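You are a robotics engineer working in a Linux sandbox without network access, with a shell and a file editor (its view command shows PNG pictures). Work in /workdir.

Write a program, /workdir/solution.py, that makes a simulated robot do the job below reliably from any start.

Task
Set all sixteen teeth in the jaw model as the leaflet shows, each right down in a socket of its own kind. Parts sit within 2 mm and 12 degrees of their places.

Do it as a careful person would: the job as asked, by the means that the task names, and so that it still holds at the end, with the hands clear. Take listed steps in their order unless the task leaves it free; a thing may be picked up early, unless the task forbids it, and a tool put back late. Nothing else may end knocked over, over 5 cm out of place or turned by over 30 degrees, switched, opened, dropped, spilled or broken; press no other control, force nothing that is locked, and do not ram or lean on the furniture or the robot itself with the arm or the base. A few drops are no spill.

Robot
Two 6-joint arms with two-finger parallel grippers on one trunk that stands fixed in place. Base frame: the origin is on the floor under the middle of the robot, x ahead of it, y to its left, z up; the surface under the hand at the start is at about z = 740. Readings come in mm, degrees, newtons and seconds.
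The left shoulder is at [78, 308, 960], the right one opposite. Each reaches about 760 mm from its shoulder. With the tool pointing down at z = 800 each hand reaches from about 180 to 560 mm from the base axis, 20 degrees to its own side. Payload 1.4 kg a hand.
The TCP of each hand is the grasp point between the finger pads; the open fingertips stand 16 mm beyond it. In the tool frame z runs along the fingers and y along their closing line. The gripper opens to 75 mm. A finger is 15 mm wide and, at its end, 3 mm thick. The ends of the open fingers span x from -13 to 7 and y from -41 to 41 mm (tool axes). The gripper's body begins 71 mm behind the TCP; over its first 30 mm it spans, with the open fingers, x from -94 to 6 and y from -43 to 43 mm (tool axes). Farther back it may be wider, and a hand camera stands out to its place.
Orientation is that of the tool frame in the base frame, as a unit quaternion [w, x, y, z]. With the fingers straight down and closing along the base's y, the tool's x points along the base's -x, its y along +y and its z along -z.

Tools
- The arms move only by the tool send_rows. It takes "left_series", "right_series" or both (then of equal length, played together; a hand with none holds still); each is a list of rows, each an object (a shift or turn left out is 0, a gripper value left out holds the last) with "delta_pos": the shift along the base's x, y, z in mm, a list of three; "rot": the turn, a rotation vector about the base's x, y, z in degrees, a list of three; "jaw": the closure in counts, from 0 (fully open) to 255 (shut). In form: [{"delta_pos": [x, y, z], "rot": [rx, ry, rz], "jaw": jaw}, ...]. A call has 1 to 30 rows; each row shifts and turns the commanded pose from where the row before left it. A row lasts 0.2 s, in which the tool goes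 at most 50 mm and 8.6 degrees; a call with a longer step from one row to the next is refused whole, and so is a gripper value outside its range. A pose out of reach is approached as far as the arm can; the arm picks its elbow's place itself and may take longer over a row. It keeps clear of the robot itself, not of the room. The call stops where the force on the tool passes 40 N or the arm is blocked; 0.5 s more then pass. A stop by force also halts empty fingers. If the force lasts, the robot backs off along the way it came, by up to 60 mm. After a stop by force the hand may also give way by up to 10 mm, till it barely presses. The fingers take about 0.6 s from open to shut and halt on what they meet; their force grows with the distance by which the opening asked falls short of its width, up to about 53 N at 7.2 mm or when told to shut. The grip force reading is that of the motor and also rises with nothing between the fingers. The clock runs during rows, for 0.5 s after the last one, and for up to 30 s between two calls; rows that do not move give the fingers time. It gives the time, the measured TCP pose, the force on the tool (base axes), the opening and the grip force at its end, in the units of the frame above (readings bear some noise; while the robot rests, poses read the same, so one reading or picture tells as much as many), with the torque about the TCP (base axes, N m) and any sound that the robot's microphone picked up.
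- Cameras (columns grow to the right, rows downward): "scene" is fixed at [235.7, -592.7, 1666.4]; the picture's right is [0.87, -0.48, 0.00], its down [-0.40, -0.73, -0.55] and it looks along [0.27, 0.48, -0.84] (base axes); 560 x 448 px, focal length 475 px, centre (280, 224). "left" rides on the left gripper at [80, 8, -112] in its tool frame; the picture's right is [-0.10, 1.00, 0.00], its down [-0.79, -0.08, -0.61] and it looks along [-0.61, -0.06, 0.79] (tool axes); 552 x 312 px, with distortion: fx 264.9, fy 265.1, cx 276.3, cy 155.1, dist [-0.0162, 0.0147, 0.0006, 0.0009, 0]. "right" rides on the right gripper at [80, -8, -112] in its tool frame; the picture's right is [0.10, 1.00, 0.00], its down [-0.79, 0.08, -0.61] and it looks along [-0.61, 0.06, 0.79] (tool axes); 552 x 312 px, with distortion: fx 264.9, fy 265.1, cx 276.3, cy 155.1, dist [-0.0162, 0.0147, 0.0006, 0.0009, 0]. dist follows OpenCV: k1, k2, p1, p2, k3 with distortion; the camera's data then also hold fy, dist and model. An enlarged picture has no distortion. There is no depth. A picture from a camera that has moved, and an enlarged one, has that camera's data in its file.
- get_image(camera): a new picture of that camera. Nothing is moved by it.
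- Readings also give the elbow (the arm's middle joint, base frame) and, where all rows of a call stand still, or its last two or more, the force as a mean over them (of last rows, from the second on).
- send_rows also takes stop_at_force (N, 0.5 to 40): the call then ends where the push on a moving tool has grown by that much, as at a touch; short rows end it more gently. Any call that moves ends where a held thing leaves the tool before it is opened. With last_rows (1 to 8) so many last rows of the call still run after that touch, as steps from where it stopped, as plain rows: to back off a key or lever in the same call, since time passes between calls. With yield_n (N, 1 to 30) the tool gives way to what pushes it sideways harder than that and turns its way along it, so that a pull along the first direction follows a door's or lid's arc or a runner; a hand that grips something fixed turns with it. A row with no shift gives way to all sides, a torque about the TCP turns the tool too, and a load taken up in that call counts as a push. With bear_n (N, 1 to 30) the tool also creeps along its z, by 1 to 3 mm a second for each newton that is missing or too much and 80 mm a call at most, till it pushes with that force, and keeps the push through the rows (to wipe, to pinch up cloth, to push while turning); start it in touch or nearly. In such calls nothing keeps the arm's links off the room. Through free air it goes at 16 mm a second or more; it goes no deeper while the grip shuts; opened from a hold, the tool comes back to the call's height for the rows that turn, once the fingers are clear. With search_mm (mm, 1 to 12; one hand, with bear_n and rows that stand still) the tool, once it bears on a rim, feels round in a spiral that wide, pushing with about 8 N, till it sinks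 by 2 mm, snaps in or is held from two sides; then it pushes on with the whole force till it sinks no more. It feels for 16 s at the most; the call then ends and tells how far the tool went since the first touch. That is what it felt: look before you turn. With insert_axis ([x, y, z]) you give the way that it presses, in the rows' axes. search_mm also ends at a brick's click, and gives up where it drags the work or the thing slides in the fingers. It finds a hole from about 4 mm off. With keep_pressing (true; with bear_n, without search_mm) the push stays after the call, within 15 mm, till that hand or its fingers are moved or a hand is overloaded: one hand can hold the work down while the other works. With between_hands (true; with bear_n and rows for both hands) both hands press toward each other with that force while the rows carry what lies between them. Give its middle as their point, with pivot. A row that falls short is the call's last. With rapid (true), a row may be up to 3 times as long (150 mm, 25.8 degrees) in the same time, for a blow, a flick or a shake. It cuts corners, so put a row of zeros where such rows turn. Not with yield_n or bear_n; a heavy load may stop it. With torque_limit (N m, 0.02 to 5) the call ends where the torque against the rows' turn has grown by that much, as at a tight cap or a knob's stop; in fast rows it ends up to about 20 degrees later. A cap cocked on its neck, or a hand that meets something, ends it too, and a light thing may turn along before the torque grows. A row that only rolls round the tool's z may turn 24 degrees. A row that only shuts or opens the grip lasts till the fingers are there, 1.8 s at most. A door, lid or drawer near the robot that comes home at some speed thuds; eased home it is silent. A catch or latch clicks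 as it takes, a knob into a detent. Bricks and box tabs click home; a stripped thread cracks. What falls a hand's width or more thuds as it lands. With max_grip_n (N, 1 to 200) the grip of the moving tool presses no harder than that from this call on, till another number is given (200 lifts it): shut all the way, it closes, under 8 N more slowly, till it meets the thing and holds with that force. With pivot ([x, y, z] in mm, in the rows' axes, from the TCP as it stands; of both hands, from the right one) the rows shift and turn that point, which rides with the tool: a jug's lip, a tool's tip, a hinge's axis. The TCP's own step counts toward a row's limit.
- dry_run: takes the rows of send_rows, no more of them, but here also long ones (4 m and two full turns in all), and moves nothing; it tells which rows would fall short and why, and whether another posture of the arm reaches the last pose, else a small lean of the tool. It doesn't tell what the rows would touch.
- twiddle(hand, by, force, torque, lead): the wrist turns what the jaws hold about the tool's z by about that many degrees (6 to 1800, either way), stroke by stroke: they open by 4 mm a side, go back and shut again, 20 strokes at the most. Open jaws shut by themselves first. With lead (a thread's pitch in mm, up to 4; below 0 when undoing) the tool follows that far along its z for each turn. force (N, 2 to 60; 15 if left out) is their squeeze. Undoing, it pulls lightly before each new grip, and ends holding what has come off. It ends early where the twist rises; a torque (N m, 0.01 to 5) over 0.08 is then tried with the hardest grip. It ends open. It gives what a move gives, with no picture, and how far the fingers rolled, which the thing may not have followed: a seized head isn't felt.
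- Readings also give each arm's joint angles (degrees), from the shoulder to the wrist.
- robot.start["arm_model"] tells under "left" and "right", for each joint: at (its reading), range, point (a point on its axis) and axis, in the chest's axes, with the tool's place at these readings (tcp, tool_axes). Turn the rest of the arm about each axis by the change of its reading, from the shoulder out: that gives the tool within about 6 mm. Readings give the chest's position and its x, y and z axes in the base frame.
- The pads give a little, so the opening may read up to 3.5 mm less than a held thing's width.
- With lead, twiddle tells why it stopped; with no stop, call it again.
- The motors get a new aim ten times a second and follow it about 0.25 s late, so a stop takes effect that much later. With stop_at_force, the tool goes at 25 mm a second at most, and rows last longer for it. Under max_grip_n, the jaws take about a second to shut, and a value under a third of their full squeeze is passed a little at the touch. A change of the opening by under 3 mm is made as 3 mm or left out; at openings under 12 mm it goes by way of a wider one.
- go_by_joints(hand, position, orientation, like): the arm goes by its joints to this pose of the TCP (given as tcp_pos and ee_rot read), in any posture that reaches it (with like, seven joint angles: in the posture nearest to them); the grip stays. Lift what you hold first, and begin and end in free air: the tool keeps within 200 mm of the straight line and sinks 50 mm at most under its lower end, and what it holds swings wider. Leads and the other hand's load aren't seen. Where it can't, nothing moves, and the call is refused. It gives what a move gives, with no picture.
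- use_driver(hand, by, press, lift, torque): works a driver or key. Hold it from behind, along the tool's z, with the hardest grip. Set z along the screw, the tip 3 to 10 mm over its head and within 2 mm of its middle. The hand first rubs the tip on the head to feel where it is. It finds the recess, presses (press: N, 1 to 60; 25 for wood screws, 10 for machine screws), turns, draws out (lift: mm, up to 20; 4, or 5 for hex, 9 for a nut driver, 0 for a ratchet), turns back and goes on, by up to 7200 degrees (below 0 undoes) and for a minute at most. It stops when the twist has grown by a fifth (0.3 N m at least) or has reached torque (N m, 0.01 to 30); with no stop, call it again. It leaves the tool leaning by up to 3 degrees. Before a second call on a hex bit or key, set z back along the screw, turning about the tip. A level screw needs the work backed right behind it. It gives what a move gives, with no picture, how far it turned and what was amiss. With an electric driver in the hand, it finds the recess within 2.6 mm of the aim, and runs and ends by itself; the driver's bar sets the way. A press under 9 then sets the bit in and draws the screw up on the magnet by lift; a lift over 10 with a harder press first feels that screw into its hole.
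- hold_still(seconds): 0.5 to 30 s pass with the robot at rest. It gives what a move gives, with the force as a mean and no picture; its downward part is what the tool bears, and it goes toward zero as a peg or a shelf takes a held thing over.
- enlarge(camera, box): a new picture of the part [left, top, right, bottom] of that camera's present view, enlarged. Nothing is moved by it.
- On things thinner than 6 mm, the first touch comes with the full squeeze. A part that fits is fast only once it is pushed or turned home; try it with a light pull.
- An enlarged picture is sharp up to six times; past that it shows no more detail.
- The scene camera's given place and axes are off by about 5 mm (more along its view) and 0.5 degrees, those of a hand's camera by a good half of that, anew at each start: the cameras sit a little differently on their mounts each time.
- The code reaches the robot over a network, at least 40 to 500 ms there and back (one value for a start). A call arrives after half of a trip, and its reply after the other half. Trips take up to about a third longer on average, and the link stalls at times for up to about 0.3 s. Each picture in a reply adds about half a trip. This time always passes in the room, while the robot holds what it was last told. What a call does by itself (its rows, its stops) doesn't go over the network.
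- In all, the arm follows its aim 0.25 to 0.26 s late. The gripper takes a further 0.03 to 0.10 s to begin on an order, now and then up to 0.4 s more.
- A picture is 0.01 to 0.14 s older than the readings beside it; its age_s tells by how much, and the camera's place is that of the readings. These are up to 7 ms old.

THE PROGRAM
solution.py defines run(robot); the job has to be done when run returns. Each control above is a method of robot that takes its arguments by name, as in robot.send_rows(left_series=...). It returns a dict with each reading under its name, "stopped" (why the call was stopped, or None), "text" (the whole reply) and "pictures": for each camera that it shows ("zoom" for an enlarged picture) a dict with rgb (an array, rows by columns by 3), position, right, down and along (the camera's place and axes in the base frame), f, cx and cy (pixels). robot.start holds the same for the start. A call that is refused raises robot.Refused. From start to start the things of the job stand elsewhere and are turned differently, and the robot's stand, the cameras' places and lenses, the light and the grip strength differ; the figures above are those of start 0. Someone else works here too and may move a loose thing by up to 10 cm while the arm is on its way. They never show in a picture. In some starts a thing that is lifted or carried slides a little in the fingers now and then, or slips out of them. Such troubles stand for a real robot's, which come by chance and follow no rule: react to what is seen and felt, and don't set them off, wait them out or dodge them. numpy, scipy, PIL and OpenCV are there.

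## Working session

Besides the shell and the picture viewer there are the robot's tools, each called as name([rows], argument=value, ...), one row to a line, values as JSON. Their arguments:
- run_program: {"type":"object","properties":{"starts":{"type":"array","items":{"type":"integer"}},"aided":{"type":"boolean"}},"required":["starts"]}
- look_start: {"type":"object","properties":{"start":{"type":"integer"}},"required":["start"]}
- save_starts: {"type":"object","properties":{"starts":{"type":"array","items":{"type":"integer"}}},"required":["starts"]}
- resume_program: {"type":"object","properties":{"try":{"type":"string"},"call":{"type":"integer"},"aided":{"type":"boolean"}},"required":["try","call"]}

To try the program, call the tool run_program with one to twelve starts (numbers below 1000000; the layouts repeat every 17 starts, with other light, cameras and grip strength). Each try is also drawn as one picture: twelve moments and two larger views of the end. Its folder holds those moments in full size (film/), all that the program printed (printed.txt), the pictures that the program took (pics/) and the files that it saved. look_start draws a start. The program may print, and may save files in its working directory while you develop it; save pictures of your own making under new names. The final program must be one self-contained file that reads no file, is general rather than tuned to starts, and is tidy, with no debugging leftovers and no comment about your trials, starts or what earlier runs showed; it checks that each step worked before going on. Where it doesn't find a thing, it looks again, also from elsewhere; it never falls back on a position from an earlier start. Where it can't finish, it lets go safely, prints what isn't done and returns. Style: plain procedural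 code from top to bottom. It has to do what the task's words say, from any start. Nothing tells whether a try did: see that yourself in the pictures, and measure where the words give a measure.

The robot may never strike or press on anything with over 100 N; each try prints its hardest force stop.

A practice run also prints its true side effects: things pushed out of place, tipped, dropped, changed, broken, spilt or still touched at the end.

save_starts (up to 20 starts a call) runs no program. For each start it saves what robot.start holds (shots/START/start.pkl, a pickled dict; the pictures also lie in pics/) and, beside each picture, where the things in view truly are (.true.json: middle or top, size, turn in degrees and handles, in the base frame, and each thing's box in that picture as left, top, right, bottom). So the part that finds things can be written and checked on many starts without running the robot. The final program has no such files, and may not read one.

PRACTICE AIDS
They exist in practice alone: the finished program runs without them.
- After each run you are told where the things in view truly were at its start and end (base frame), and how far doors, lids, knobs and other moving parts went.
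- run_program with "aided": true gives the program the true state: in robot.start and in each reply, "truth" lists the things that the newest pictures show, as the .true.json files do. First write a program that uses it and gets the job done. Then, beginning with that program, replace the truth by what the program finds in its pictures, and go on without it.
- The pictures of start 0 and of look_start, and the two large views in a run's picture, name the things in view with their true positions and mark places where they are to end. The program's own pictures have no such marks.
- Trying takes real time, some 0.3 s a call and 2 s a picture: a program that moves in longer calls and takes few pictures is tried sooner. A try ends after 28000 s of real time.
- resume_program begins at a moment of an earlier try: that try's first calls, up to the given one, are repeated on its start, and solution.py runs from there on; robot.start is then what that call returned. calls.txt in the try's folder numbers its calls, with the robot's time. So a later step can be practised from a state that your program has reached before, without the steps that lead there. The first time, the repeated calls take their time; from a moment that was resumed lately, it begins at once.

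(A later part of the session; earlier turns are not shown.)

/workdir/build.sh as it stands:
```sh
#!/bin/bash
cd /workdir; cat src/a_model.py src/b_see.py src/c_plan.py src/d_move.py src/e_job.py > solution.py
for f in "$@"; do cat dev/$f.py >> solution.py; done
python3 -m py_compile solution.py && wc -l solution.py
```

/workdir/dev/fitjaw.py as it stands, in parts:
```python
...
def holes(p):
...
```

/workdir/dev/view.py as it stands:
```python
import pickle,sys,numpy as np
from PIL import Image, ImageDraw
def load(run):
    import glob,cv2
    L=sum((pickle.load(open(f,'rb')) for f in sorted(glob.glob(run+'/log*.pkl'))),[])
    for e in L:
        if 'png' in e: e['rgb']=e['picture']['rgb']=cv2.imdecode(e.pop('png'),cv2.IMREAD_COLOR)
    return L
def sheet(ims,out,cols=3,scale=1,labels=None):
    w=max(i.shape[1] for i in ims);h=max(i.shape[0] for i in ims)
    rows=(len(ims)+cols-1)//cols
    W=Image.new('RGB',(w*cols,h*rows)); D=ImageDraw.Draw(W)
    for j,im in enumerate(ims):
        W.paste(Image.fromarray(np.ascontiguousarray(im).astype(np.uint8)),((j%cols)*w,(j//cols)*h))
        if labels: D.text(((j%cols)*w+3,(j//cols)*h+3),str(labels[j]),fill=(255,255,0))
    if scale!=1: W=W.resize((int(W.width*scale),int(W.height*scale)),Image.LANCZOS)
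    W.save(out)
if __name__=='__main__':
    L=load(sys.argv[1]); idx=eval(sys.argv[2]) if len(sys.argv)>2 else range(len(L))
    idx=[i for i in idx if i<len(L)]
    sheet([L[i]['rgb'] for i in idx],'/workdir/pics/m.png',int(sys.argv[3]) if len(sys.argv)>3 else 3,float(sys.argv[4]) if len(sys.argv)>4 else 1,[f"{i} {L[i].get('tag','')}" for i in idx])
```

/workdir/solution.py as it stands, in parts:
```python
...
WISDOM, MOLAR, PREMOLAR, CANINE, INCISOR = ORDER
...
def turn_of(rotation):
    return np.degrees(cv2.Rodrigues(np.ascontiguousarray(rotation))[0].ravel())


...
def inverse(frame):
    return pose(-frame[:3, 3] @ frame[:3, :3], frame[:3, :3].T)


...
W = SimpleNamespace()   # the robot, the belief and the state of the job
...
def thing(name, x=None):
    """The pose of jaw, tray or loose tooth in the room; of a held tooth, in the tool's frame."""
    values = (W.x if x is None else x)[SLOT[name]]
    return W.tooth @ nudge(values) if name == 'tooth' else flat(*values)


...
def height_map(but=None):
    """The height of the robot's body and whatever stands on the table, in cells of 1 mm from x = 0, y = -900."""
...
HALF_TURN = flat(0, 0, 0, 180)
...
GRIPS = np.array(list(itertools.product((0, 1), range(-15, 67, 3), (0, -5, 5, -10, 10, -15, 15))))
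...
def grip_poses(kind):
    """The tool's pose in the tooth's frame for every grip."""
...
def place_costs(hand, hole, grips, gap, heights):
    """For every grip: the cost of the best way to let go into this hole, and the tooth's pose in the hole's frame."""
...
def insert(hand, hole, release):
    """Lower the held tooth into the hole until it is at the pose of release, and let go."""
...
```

```bash
cd /workdir && ls runs/045_start10213 | head; cat runs/045_start10213/printed.txt | head -40; grep -v -E "^\s*(fit|steer|take)" runs/045_start10213/trace.txt | cut -c1-230 | head -150; cat dev/hooks.py
```

```text
calls.txt
film
film.png
log0.pkl
log1.pkl
mov.pkl
pics
printed.txt
solution.py
trace.txt
wisdom tooth: it has to be gripped anew
wisdom tooth: it has to be gripped anew
wisdom tooth: it has to be gripped anew
Not set: 4 x molar, 4 x premolar, 2 x canine, 4 x incisor
   pic 3 measure_camera share 0.84/69 att  tool moved [-3.97 -2.41  1.09]
   pic 2 study share 1.00/432 att  jaw moved [13.08 35.82 -5.03]
   pic 5 measure_camera share 1.00/69 att  tool moved [-0.39  1.46  0.1 ]
   pic 4 study share 0.95/265 att  tray 1 moved [-1.66 -1.1  -0.85]
   pic 6 study share 0.86/295 att  tray 1 moved [-0.89  2.16 -0.44]
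   pic 7 study share 0.99/358 att  jaw moved [ 7.07 20.32  2.37]
   pic 8 study share 1.00/457 att  jaw moved [-0.13  1.26  2.65]
   pic 9 refresh share 0.99/290 att  jaw moved [-1.2  -0.09 -0.77]
   pic 10 refresh share 0.99/297 att  jaw moved [-0.82  0.13 -1.25]
   pic 11 refresh share 0.98/301 att  jaw moved [-0.16  0.78 -1.33]
   pic 12 study share 1.00/269 att  tray 2 moved [ 0.47 -2.96 -0.24]
   pic 13 study share 0.87/299 att  tray 2 moved [ 0.29  0.76 -0.69]
   pic 14 study share 1.00/393 att  jaw moved [-0.6  -0.98  0.7 ]
   pic 15 study share 1.00/446 att  jaw moved [ 1.1   0.13 -0.33]
   pic 16 refresh share 1.00/516 att  jaw moved [ 0.77 -1.46  1.42]
   pic 17 refresh share 1.00/451 att  jaw moved [ 1.35 -1.71 -0.69]
   pic 18 refresh share 1.00/406 att  jaw moved [-1.37  1.58  2.98]
  PLAN [0.6s call 38] 
PICK call 38 t 79.2 left tray 2#27:wis -> None grip rot [-168.83    1.43   61.45] open 36 cost 1.4 seat [458.91 346.15 776.03] axis [0. 0. 1.] -> None
   pic 19 refresh share 0.70/405 att  tray 2 moved [-0.86 -1.4  -0.98]
   pic 20 refresh share 0.77/576 att  tray 2 moved [ 0.1   0.34 -0.06]
  LAY_DOWN [0.1s call 54] [325.   100.   757.79]
   pic 21 refresh share 1.00/165 att  jaw moved [-1.54  0.86 -2.67]
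   loose pics [21] share 0.88 [328.65  99.48 750.91] root 27.7 [1.3s]
   pic 22 refresh share 1.00/226 att  jaw moved [0.61 0.18 2.18]
   pic 23 refresh share 0.99/156 att  jaw moved [-0.71 -0.36 -0.93]
   pic 24 refresh share 0.92/12 att  jaw moved [0.41 0.42 0.32]
   loose pics [21, 22, 23, 24] share 0.92 [328.32 100.72 750.39] root 27.7 [2.8s]
  MEASURE_TOOTH [3.1s call 63] True at [328.65  99.48 750.91] -> [327.64 100.56 751.77] axis [ 0.   -0.98  0.21] loose True
  FIND_TOOTH [4.5s call 63] True
  PLAN [1.0s call 63] 
PICK call 63 t 130.7 left loose(root 27.7) -> jaw#15:wis grip rot [ 79.46  89.04 -47.34] open 37 cost 8.6 seat [327.64 100.56 751.77] axis [ 0.   -0.98  0.21] -> [681.13  62.56 802.22]
   pic 25 refresh share 1.04/93 att  tooth moved [ 0.52  0.24 -0.24] x [-1.26 -0.8   2.75 -1.86 -6.19 -1.31]
   pic 26 refresh share 0.98/103 att  tooth moved [-1.01 -0.5  -0.13] x [-1.39 -0.78  2.69 -1.88 -6.12 -1.66]
   pic 31 see_held share 0.68/104 att  held moved [0.15 0.03 0.31] x [ 0.08 -0.02  0.24  1.   -0.44  0.01]
  PLACE cost [inf] at [0. 0. 0.] rot [0. 0. 0.] gap 26.2
  PLACE cost [inf] at [0. 0. 0.] rot [0. 0. 0.] gap 26.2
  LAY_DOWN [0.1s call 90] [325.   100.   756.46]
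   pic 32 refresh share 1.00/163 att  jaw moved [-0.21 -0.96 -0.69]
   loose pics [32] share 0.87 [323.28 101.01 750.84] root 27.7 [1.1s]
   pic 33 refresh share 1.00/231 att  jaw moved [-0.86 -0.98  2.05]
   pic 34 refresh share 0.97/138 att  jaw moved [-0.3   0.82 -0.53]
   pic 35 refresh share 0.67/6 att  jaw moved [ 0. -0.  0.]
   loose pics [32, 33, 34, 35] share 0.95 [322.74 100.54 752.44] root 27.7 [3.3s]
  MEASURE_TOOTH [3.6s call 99] True at [323.28 101.01 750.84] -> [322.39 100.81 752.08] axis [ 0.73 -0.65  0.23] loose True
  FIND_TOOTH [4.9s call 99] True
  PLAN [1.1s call 99] 
PICK call 99 t 199.8 left loose(root 27.7) -> jaw#15:wis grip rot [ 79.46  89.04 -47.34] open 37 cost 8.6 seat [322.39 100.81 752.08] axis [ 0.73 -0.65  0.23] -> [681.11  62.41 802.23]
   pic 36 refresh share 1.03/93 att  tooth moved [ 1.03 -0.01 -1.48] x [-0.73  0.05 -0.69 -3.12 -3.13  0.02]
   pic 37 refresh share 0.92/103 att  tooth moved [-0.29 -0.25 -0.55] x [-0.75  0.08 -0.82 -3.12 -3.14 -0.  ]
   pic 42 see_held share 0.75/104 att  held moved [0.34 0.01 0.48] x [ 0.22 -0.03  0.4   0.44 -0.54  0.04]
  PLACE cost [inf] at [0. 0. 0.] rot [0. 0. 0.] gap 26.2
  PLACE cost [inf] at [0. 0. 0.] rot [0. 0. 0.] gap 26.2
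  LAY_DOWN [0.1s call 124] [325.  100.  755.1]
   pic 43 refresh share 1.00/163 att  jaw moved [ 0.97  0.27 -0.47]
   loose pics [43] share 1.05 [328.31  97.4  750.67] root 27.7 [1.2s]
   pic 44 refresh share 1.00/230 att  jaw moved [-0.05 -1.39  2.06]
   pic 45 refresh share 0.98/152 att  jaw moved [-1.3  -2.22 -1.06]
   loose pics [43, 44, 45, 46] share 1.02 [327.65  97.1  752.05] root 27.7 [3.4s]
  MEASURE_TOOTH [3.8s call 133] True at [328.31  97.4  750.67] -> [327.43  97.12 752.13] axis [ 0.95 -0.2   0.23] loose True
  FIND_TOOTH [5.1s call 133] True
  PLAN [1.1s call 133] 
PICK call 133 t 263.8 left loose(root 27.7) -> jaw#15:wis grip rot [ 79.46  89.04 -47.34] open 37 cost 8.7 seat [327.43  97.12 752.13] axis [ 0.95 -0.2   0.23] -> [681.21  62.06 802.22]
   pic 47 refresh share 0.94/92 att  tooth moved [ 1.54 -0.05 -1.12] x [-0.36  0.02 -1.05 -3.11 -8.    1.37]
   pic 48 refresh share 0.99/103 att  tooth moved [-0.1  -0.66 -1.37] x [-0.31  0.07 -1.23 -3.24 -8.09  1.14]
   pic 53 see_held share 0.73/104 att  held moved [ 0.19 -0.02 -0.18] x [ 0.15 -0.03 -0.18  0.16 -0.15  0.02]
  PLACE cost [inf] at [0. 0. 0.] rot [0. 0. 0.] gap 26.5
  PLACE cost [inf] at [0. 0. 0.] rot [0. 0. 0.] gap 26.5
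  LAY_DOWN [0.1s call 160] [325.   100.   756.46]
   pic 54 refresh share 1.00/161 att  jaw moved [ 3.05 -0.38  1.03]
   loose pics [54] share 1.04 [322.29  97.74 749.99] root 27.7 [1.1s]
   pic 55 refresh share 1.00/224 att  jaw moved [-0.74 -0.97  1.73]
   pic 56 refresh share 0.99/145 att  jaw moved [-0.63 -0.91 -0.28]
   loose pics [54, 55, 56, 57] share 1.03 [322.18  97.95 751.79] root 27.7 [3.0s]
  MEASURE_TOOTH [3.4s call 169] True at [322.29  97.74 749.99] -> [322.29  97.98 751.72] axis [0.91 0.35 0.22] loose True
  FIND_TOOTH [4.6s call 169] True
  PLAN [0.5s call 169] 
PICK call 169 t 331.2 left loose(root 27.7) -> jaw#15:wis grip rot [  0. 129.   0.] open 37 cost 1.6 seat [322.29  97.98 751.72] axis [0.91 0.35 0.22] -> [681.1   61.65 802.22]
   pic 58 refresh share 1.04/85 att  tooth moved [-0.03  1.51 -3.09] x [  0.3    0.21  -0.53 -13.6   -1.83   6.82]
   pic 59 refresh share 1.04/103 att  tooth moved [ 0.01  0.48 -0.44] x [  0.33   0.23  -0.6  -13.56  -1.46   7.23]
   pic 64 see_held share 0.75/103 att  held moved [0.25 0.05 0.91] x [0.26 0.05 0.85 0.15 0.06 0.16]
  PLACE cost [0.77] at [0. 0. 4.] rot [0. 0. 0.] gap 26.2
   pic 65 refresh share 1.00/251 att  jaw moved [ 4.77 -0.41  5.21]
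   pic 65 see_held share 0.54/103 att  held moved [-0.54  0.09  0.11] x [-0.39  0.08  0.   -0.07  1.61 -0.05]
   pic 66 refresh share 1.00/67 att  jaw moved [0.51 0.76 1.62]
   pic 66 see_held share 0.41/104 att  held moved [-0.04  0.06  0.45] x [0.   0.06 0.39 0.13 0.35 0.07]
  INSERT [0.7s call 199] jaw#15:wis
   pic 67 refresh share 0.75/92 att  jaw moved [-1.12 -0.86  0.21]
  CHECK_SEAT [0.0s call 200] jaw#15:wis True
  PLAN [0.2s call 200] 
PICK call 200 t 383.5 right tray 1#20:wis -> None grip rot [-103.39   92.98   48.21] open 36 cost 1.4 seat [ 574.69 -106.48  775.84] axis [0. 0. 1.] -> None
   pic 68 refresh share 0.57/585 att  tray 1 moved [-0.49 -0.76  0.22]
   pic 69 refresh share 0.64/245 att  tray 1 moved [-0.63 -0.07  0.44]
  LAY_DOWN [0.1s call 217] [ 325.  -100.   758.3]
   pic 70 refresh share 0.91/329 att  tray 1 moved [ 0.06 -0.28 -0.56]
   loose pics [70] share 1.08 [ 328.13 -102.08  752.57] root 27.7 [1.1s]
   pic 71 refresh share 0.86/95 att  tray 1 moved [-0.22 -0.79 -1.46]
   pic 72 refresh share 0.74/233 att  tray 1 moved [0.42 0.72 0.83]
   pic 73 refresh share 0.88/396 att  tray 1 moved [-1.5  -0.2   0.23]
   loose pics [70, 71, 72, 73] share 1.06 [ 327.36 -101.29  751.39] root 27.7 [3.0s]
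  MEASURE_TOOTH [3.4s call 226] True at [ 328.13 -102.08  752.57] -> [ 327.2  -101.67  752.05] axis [0.82 0.53 0.23] loose True
  FIND_TOOTH [4.6s call 226] True
  PLAN [0.1s call 226] 
PICK call 226 t 442.7 left loose(root 27.7) -> jaw#7:wis grip rot [ 96.85  96.85 -46.2 ] open 37 cost 3.4 seat [ 327.2  -101.67  752.05] axis [0.82 0.53 0.23] -> [637.07 247.89 802.15]
   pic 74 refresh share 1.07/81 att  tooth moved [ 0.09  0.24 -2.1 ] x [ 0.83  0.15 -0.97 -3.24  5.51  3.68]
   pic 75 refresh share 1.04/100 att  tooth moved [ 1.58 -1.02 -0.81] x [ 0.98  0.09 -1.02 -2.89  5.62  3.37]
   pic 80 see_held share 0.82/102 att  held moved [ 0.02 -0.18  0.04] x [ 0.01 -0.13  0.05  0.05 -0.33  0.18]
  PLACE cost [0.62] at [0. 0. 4.] rot [0. 0. 0.] gap 26.0
   pic 81 refresh share 0.93/256 att  jaw moved [ 1.8   1.13 -3.57]
   pic 81 see_held share 0.75/101 att  held moved [0.18 0.04 0.06] x [ 0.16 -0.01 -0.    1.2  -0.44  0.08]
   pic 82 refresh share 0.92/344 att  jaw moved [0.82 1.1  0.49]
   pic 82 see_held share 0.75/102 att  held moved [ 0.08  0.05 -0.13] x [ 0.06  0.02 -0.16  0.74 -0.57  0.09]
  INSERT [0.4s call 258] jaw#7:wis
   pic 83 refresh share 0.83/400 att  jaw moved [ 0.35  0.53 -0.26]
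  CHECK_SEAT [0.0s call 259] jaw#7:wis True
END 516.6 {'scene': [0.0, 0.0, 0.0, 0.0, 0.0, 0.0], 'tooth': [0.1, 0.0, -0.2, 0.7, -0.6, 0.1], 'jaw': [501.7, 117.9, 802.1, 13.1], 'tray 1': [530.0, -188.7, 776.0, -96.4], 'tray 2': [492.0, 433.5, 776.2, -88.9], 'left joints': [0.
SEATS [('inc', [499.3, 128.1, 802.1], 95), ('inc', [500.3, 149.0, 802.1], 77), ('can', [510.5, 169.7, 802.1], 51), ('pre', [528.2, 186.9, 802.1], 39), ('pre', [547.5, 201.2, 802.1], 33), ('mol', [573.9, 216.5, 802.1], 29), ('mol',


# ======== development hooks
import pickle, copy, sys, traceback, time
np.set_printoptions(suppress=True, linewidth=170, precision=2)
_LOG = []; _MOV = []; _F = open('trace.txt', 'w'); _T = {'t': 0, 'n': 0}
def _say(*a): print(*a, file=_F, flush=True)
def _hname(h):
    if h is None: return 'None'
    if h.body == 'tooth': return f'loose(root {h.root})'
    return f"{h.body}#{[id(o) for o in W.holes].index(id(h))}:{h.kind[:3]}"
def _state(): return copy.deepcopy({k: v for k, v in vars(W).items() if k not in ('robot', 'random')})
_develop = develop
def develop(camera, picture, gap):
    shot = _develop(camera, picture, gap)
    shot.index = len(_LOG)
    _LOG.append(dict(picture={k: v for k, v in picture.items() if k != 'rgb'}, cam=camera, gap=gap, png=cv2.imencode('.png', picture['rgb'])[1], state=_state(), tag=sys._getframe(2).f_code.co_name, fits=[], truth=_T.get('truth'), call=_T.get('calls')))
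    return shot
_accept = accept
def accept(r):
    if _LOG:
        _LOG[r.shot.index]['fits'].append([(l.part.look, l.uv) for l in r.lines])
    d = ''
    for b in sorted({l.part.body for l in r.lines}):
        p = np.concatenate([l.points for l in r.lines if l.part.body == b]).mean(0)
        a0, a1 = in_camera(r.shot, b, W.x), in_camera(r.shot, b, r.x)
        d += f" {b} moved {carry(inverse(a0) @ a1, p) - p}"
        if b in ('held', 'tooth'): d += f" x {r.x[SLOT['tooth']]}"
    _say(f"   pic {r.shot.index} {sys._getframe(1).f_code.co_name} share {r.share:.2f}/{r.count} att {getattr(r, 'attempt', '')}{d}")
    _accept(r)
_fit = fit
def fit(shot, *a, **k):
    r = _fit(shot, *a, **k); r.shot = shot; return r
_note = note
def note(reply):
    _T['t'] = reply['time']; _T['n'] += 1; _T['r'] = reply
    if reply.get('stopped'): _say('   STOP', reply['stopped'], reply['text'][:300].replace('\n', ' '))
    elif 'text' in reply and any(w in reply['text'] for w in ('short', 'sound', 'heard', 'thud', 'click')): _say('   TEXT', [l for l in reply['text'].split('\n') if any(w in l for w in ('short', 'sound', 'heard', 'thud', 'click'))])
    _note(reply)
    if hasattr(W, 'command'): _MOV.append((reply['time'], {h: (W.command[h].copy(), W.read[h].copy(), reply[h + '_joint angles'], reply[h + '_wrist_force']) for h in SIDE}, W.active))
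    return reply
_steer = steer
def steer(hand, *goals, **k):
    goal = goals[-1]; before = goal[:3, 3] - tool(hand)[:3, 3]
    ok = _steer(hand, *goals, **k); t = tool(hand)
    _say(f"      steer {before} -> {goal[:3, 3] - t[:3, 3]} rot {turn_of(goal[:3, :3] @ t[:3, :3].T)} F {_T['r'][hand + '_wrist_force']} gap {W.gap[hand]} t {_T['t']}")
    return ok
class _Robot:
    def __init__(s, r): s.r = r; s.start = r.start; s.Refused = r.Refused
    def __getattr__(s, n):
        def f(**k):
            rep = getattr(s.r, n)(**k); _T['calls'] = _T.get('calls', 0) + 1; _T['truth'] = rep.get('truth'); return rep
        return f
_pick = pick
def pick(move):
    _say(f"PICK call {_T['calls']} t {_T['t']} {move.hand} {_hname(move.source)} -> {_hname(move.target)} grip rot {turn_of(move.grip[:3, :3])} open {move.opening:.0f} cost {move.cost:.1f} seat {seat(move.source)[:3, 3]} axis {seat(move.source)[:3, 2]} -> {move.target and seat(move.target)[:3, 3]}")
    return _pick(move)
_place_costs = place_costs
def place_costs(hand, hole, grips, *a):
    c, f = _place_costs(hand, hole, grips, *a)
    if len(grips) == 1: _say(f"  PLACE cost {c} at {f[0][:3, 3]} rot {turn_of(f[0][:3, :3])} gap {W.gap[hand]}")
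    return c, f
def _traced(name, show):
    f = globals()[name]
    def g(*a, **k):
        t0 = time.process_time()
        try: r = f(*a, **k)
        except Trouble as e:
            _say(f'  TROUBLE in {name}: {e} (call {_T.get("calls")})'); raise
        _say(f'  {name.upper()} [{time.process_time() - t0:.1f}s call {_T.get("calls")}]', show(r, *a)); return r
    globals()[name] = g
_traced('measure_tooth', lambda r, kind, place, first: f"{r} at {place} -> " + (f"{thing('tooth')[:3, 3]} axis {thing('tooth')[:3, 2]} loose {bool(W.loose)}" if r else ''))
_traced('find_tooth', lambda r, kind: r)
_traced('lay_down', lambda r, hand: f'{W.astray}')
_traced('insert', lambda r, hand, hole, release: _hname(hole))
_traced('check_seat', lambda r, hole, shots: f'{_hname(hole)} {r}')
_traced('find_again', lambda r, hand, body: f'{body} {W.x[SLOT[body]]}')
_traced('inspect_jaw', lambda r: '')
_traced('back_off', lambda r: '')
_traced('plan', lambda r, kind: '')
_fit_loose = fit_loose
def fit_loose(shots, *a):
    t0 = time.process_time(); r = _fit_loose(shots, *a)
    _say(f"   loose pics {[s.index for s in shots]} share {r.share:.2f} {getattr(r, 'place', '')} root {r.loose.root if r.share else ''} [{time.process_time() - t0:.1f}s]")
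    return r
_run = run
def run(robot):
    try: (experiment if 'experiment' in globals() else _run)(_Robot(robot))
    except BaseException: print(traceback.format_exc()[-200:]); _say(traceback.format_exc())
    finally:
        _say('END', _T['t'], {k: W.x[v].round(1).tolist() for k, v in SLOT.items()})
        _say('SEATS', [(h.kind[:3], seat(h)[:3, 3].round(1).tolist(), round(turn_of(seat(h)[:3, :3])[2])) for h in W.holes if h.body == 'jaw'])
        for k in range(0, len(_LOG), 60): pickle.dump(_LOG[k:k + 60], open(f'log{k // 60}.pkl', 'wb'))
        pickle.dump(_MOV, open('mov.pkl', 'wb'))
```

```bash
cd /workdir && cat dev/off.py; cat > /tmp/m1.py <<'EOF'
import sys, pickle, copy
sys.path.insert(0,'/workdir')
import numpy as np
np.set_printoptions(suppress=True, linewidth=170, precision=2)
from solution import *
import solution as S
L=pickle.load(open('/workdir/runs/045_start10213/log0.pkl','rb'))
for i in (25,26,27,30,31,32):
    st=copy.deepcopy(L[i]['state']); vars(W).clear(); vars(W).update(st); W.random=np.random.default_rng(0)
    print(i, L[i]['tag'], 'held', bool(W.held), 'tooth', W.tooth[:3,3], turn_of(inverse(W.tooth)[:3,:3]), inverse(W.tooth)[:3,3])
    if W.held:
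        hole=W.holes[15]
        print(place_costs('left', hole, inverse(thing('tooth'))[None], np.array([26.2]), height_map())[0])
g=grip_poses(WISDOM)
for k in range(len(g)):
    for f in (np.eye(4),HALF_TURN):
        if np.allclose(turn_of((f@g[k])[:3,:3]),[79.46,89.04,-47.34],atol=0.1): print(GRIPS[k], (f@g[k])[:3,3])
EOF
python3 /tmp/m1.py
```

```text
import sys,pickle,time,copy; sys.path.insert(0,'/workdir/dev')
from view import load,sheet
for f in ('a_model','b_see','c_plan','d_move','e_job'): exec(open(f'/workdir/src/{f}.py').read())
np.set_printoptions(suppress=True,linewidth=170,precision=2)
LAYS=pickle.load(open('/workdir/dev/layouts.pkl','rb'))
FULLK={'mol':MOLAR,'inc':INCISOR,'pre':PREMOLAR,'wis':WISDOM,'can':CANINE}
LAY={'left':['mol','inc','pre','wis','can','mol','inc','pre'],'right':['pre','mol','inc','can','wis','inc','pre','mol']}
def setup(s):
    st=pickle.load(open(f'/workdir/shots/{s}/start.pkl','rb'))
    begin(SimpleNamespace(start=st))
    for b,h in zip(TRAYS,SIDE):
        for o,k in zip([o for o in W.holes if o.body==b],LAY[h]): o.kind=FULLK[k]
        x,y,a=LAYS[s][h]; W.x[SLOT[b]]=(x,y,TRAY_Z,a)
    x,y,a=LAYS[s]['jaw']; W.x[SLOT['jaw']]=(x,y,GUM_Z,a)
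    return st
def shotof(p): return develop(p['cam'],p,p['state'].get(p['cam']+'_finger_gap',0))
def restore(e):
    W.loose=W.astray=W.unsure=W.checked=None; W.failed=[]; W.times_laid=W.times_shelved=0; vars(W).update(copy.deepcopy(e['state'])); W.random=np.random.default_rng(0); c=W.cov.copy()
    sh=develop(e['cam'],e['picture'],e['gap']); W.cov=c; return sh
def overlay(shot,lines,k=2):
    im=cv2.resize(np.clip(shot.rgb,0,255).astype(np.uint8),None,fx=k,fy=k,interpolation=cv2.INTER_CUBIC)
    for l in lines:
        o=find_edges(shot,l,2.5)
        for u,e in zip(l.uv,o): cv2.circle(im,(int(u[0]*k),int(u[1]*k)),1,(0,255,0) if abs(e)<max(.7*l.scale,.7) else (255,0,0) if np.isfinite(e) else (255,255,0),-1 )
    return im
25 track held False tooth [328.65 103.48 752.08] [-79.9   -4.62  -5.51] [-338.39 -751.92  -66.7 ]
26 track held False tooth [328.65 103.48 752.08] [-79.9   -4.62  -5.51] [-338.39 -751.92  -66.7 ]
27 roll_by_root held True tooth [10.07 -0.67 14.41] [ 79.75  89.07 -47.63] [-1.74  8.96 15.04]
[2.78]
30 roll_by_root held True tooth [10.07 -0.67 14.41] [ 79.75  89.07 -47.63] [-1.74  8.96 15.04]
[2.78]
31 pick held True tooth [10.07 -0.67 14.41] [144.13   7.96 -93.43] [ 8.96  1.74 15.04]
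[inf]
32 look_at held False tooth [10.07 -0.67 14.41] [144.13   7.96 -93.43] [ 8.96  1.74 15.04]
[ 1 66 10] [-1.91  9.69 16.82]
```

```bash
cd /workdir && ./build.sh && cp solution.py dev/final_f.py && rm -rf dev/src_f && cp -r src dev/src_f && grep -n -E "open\(|pickle|truth|trace" solution.py
```

```text
1534 solution.py
```

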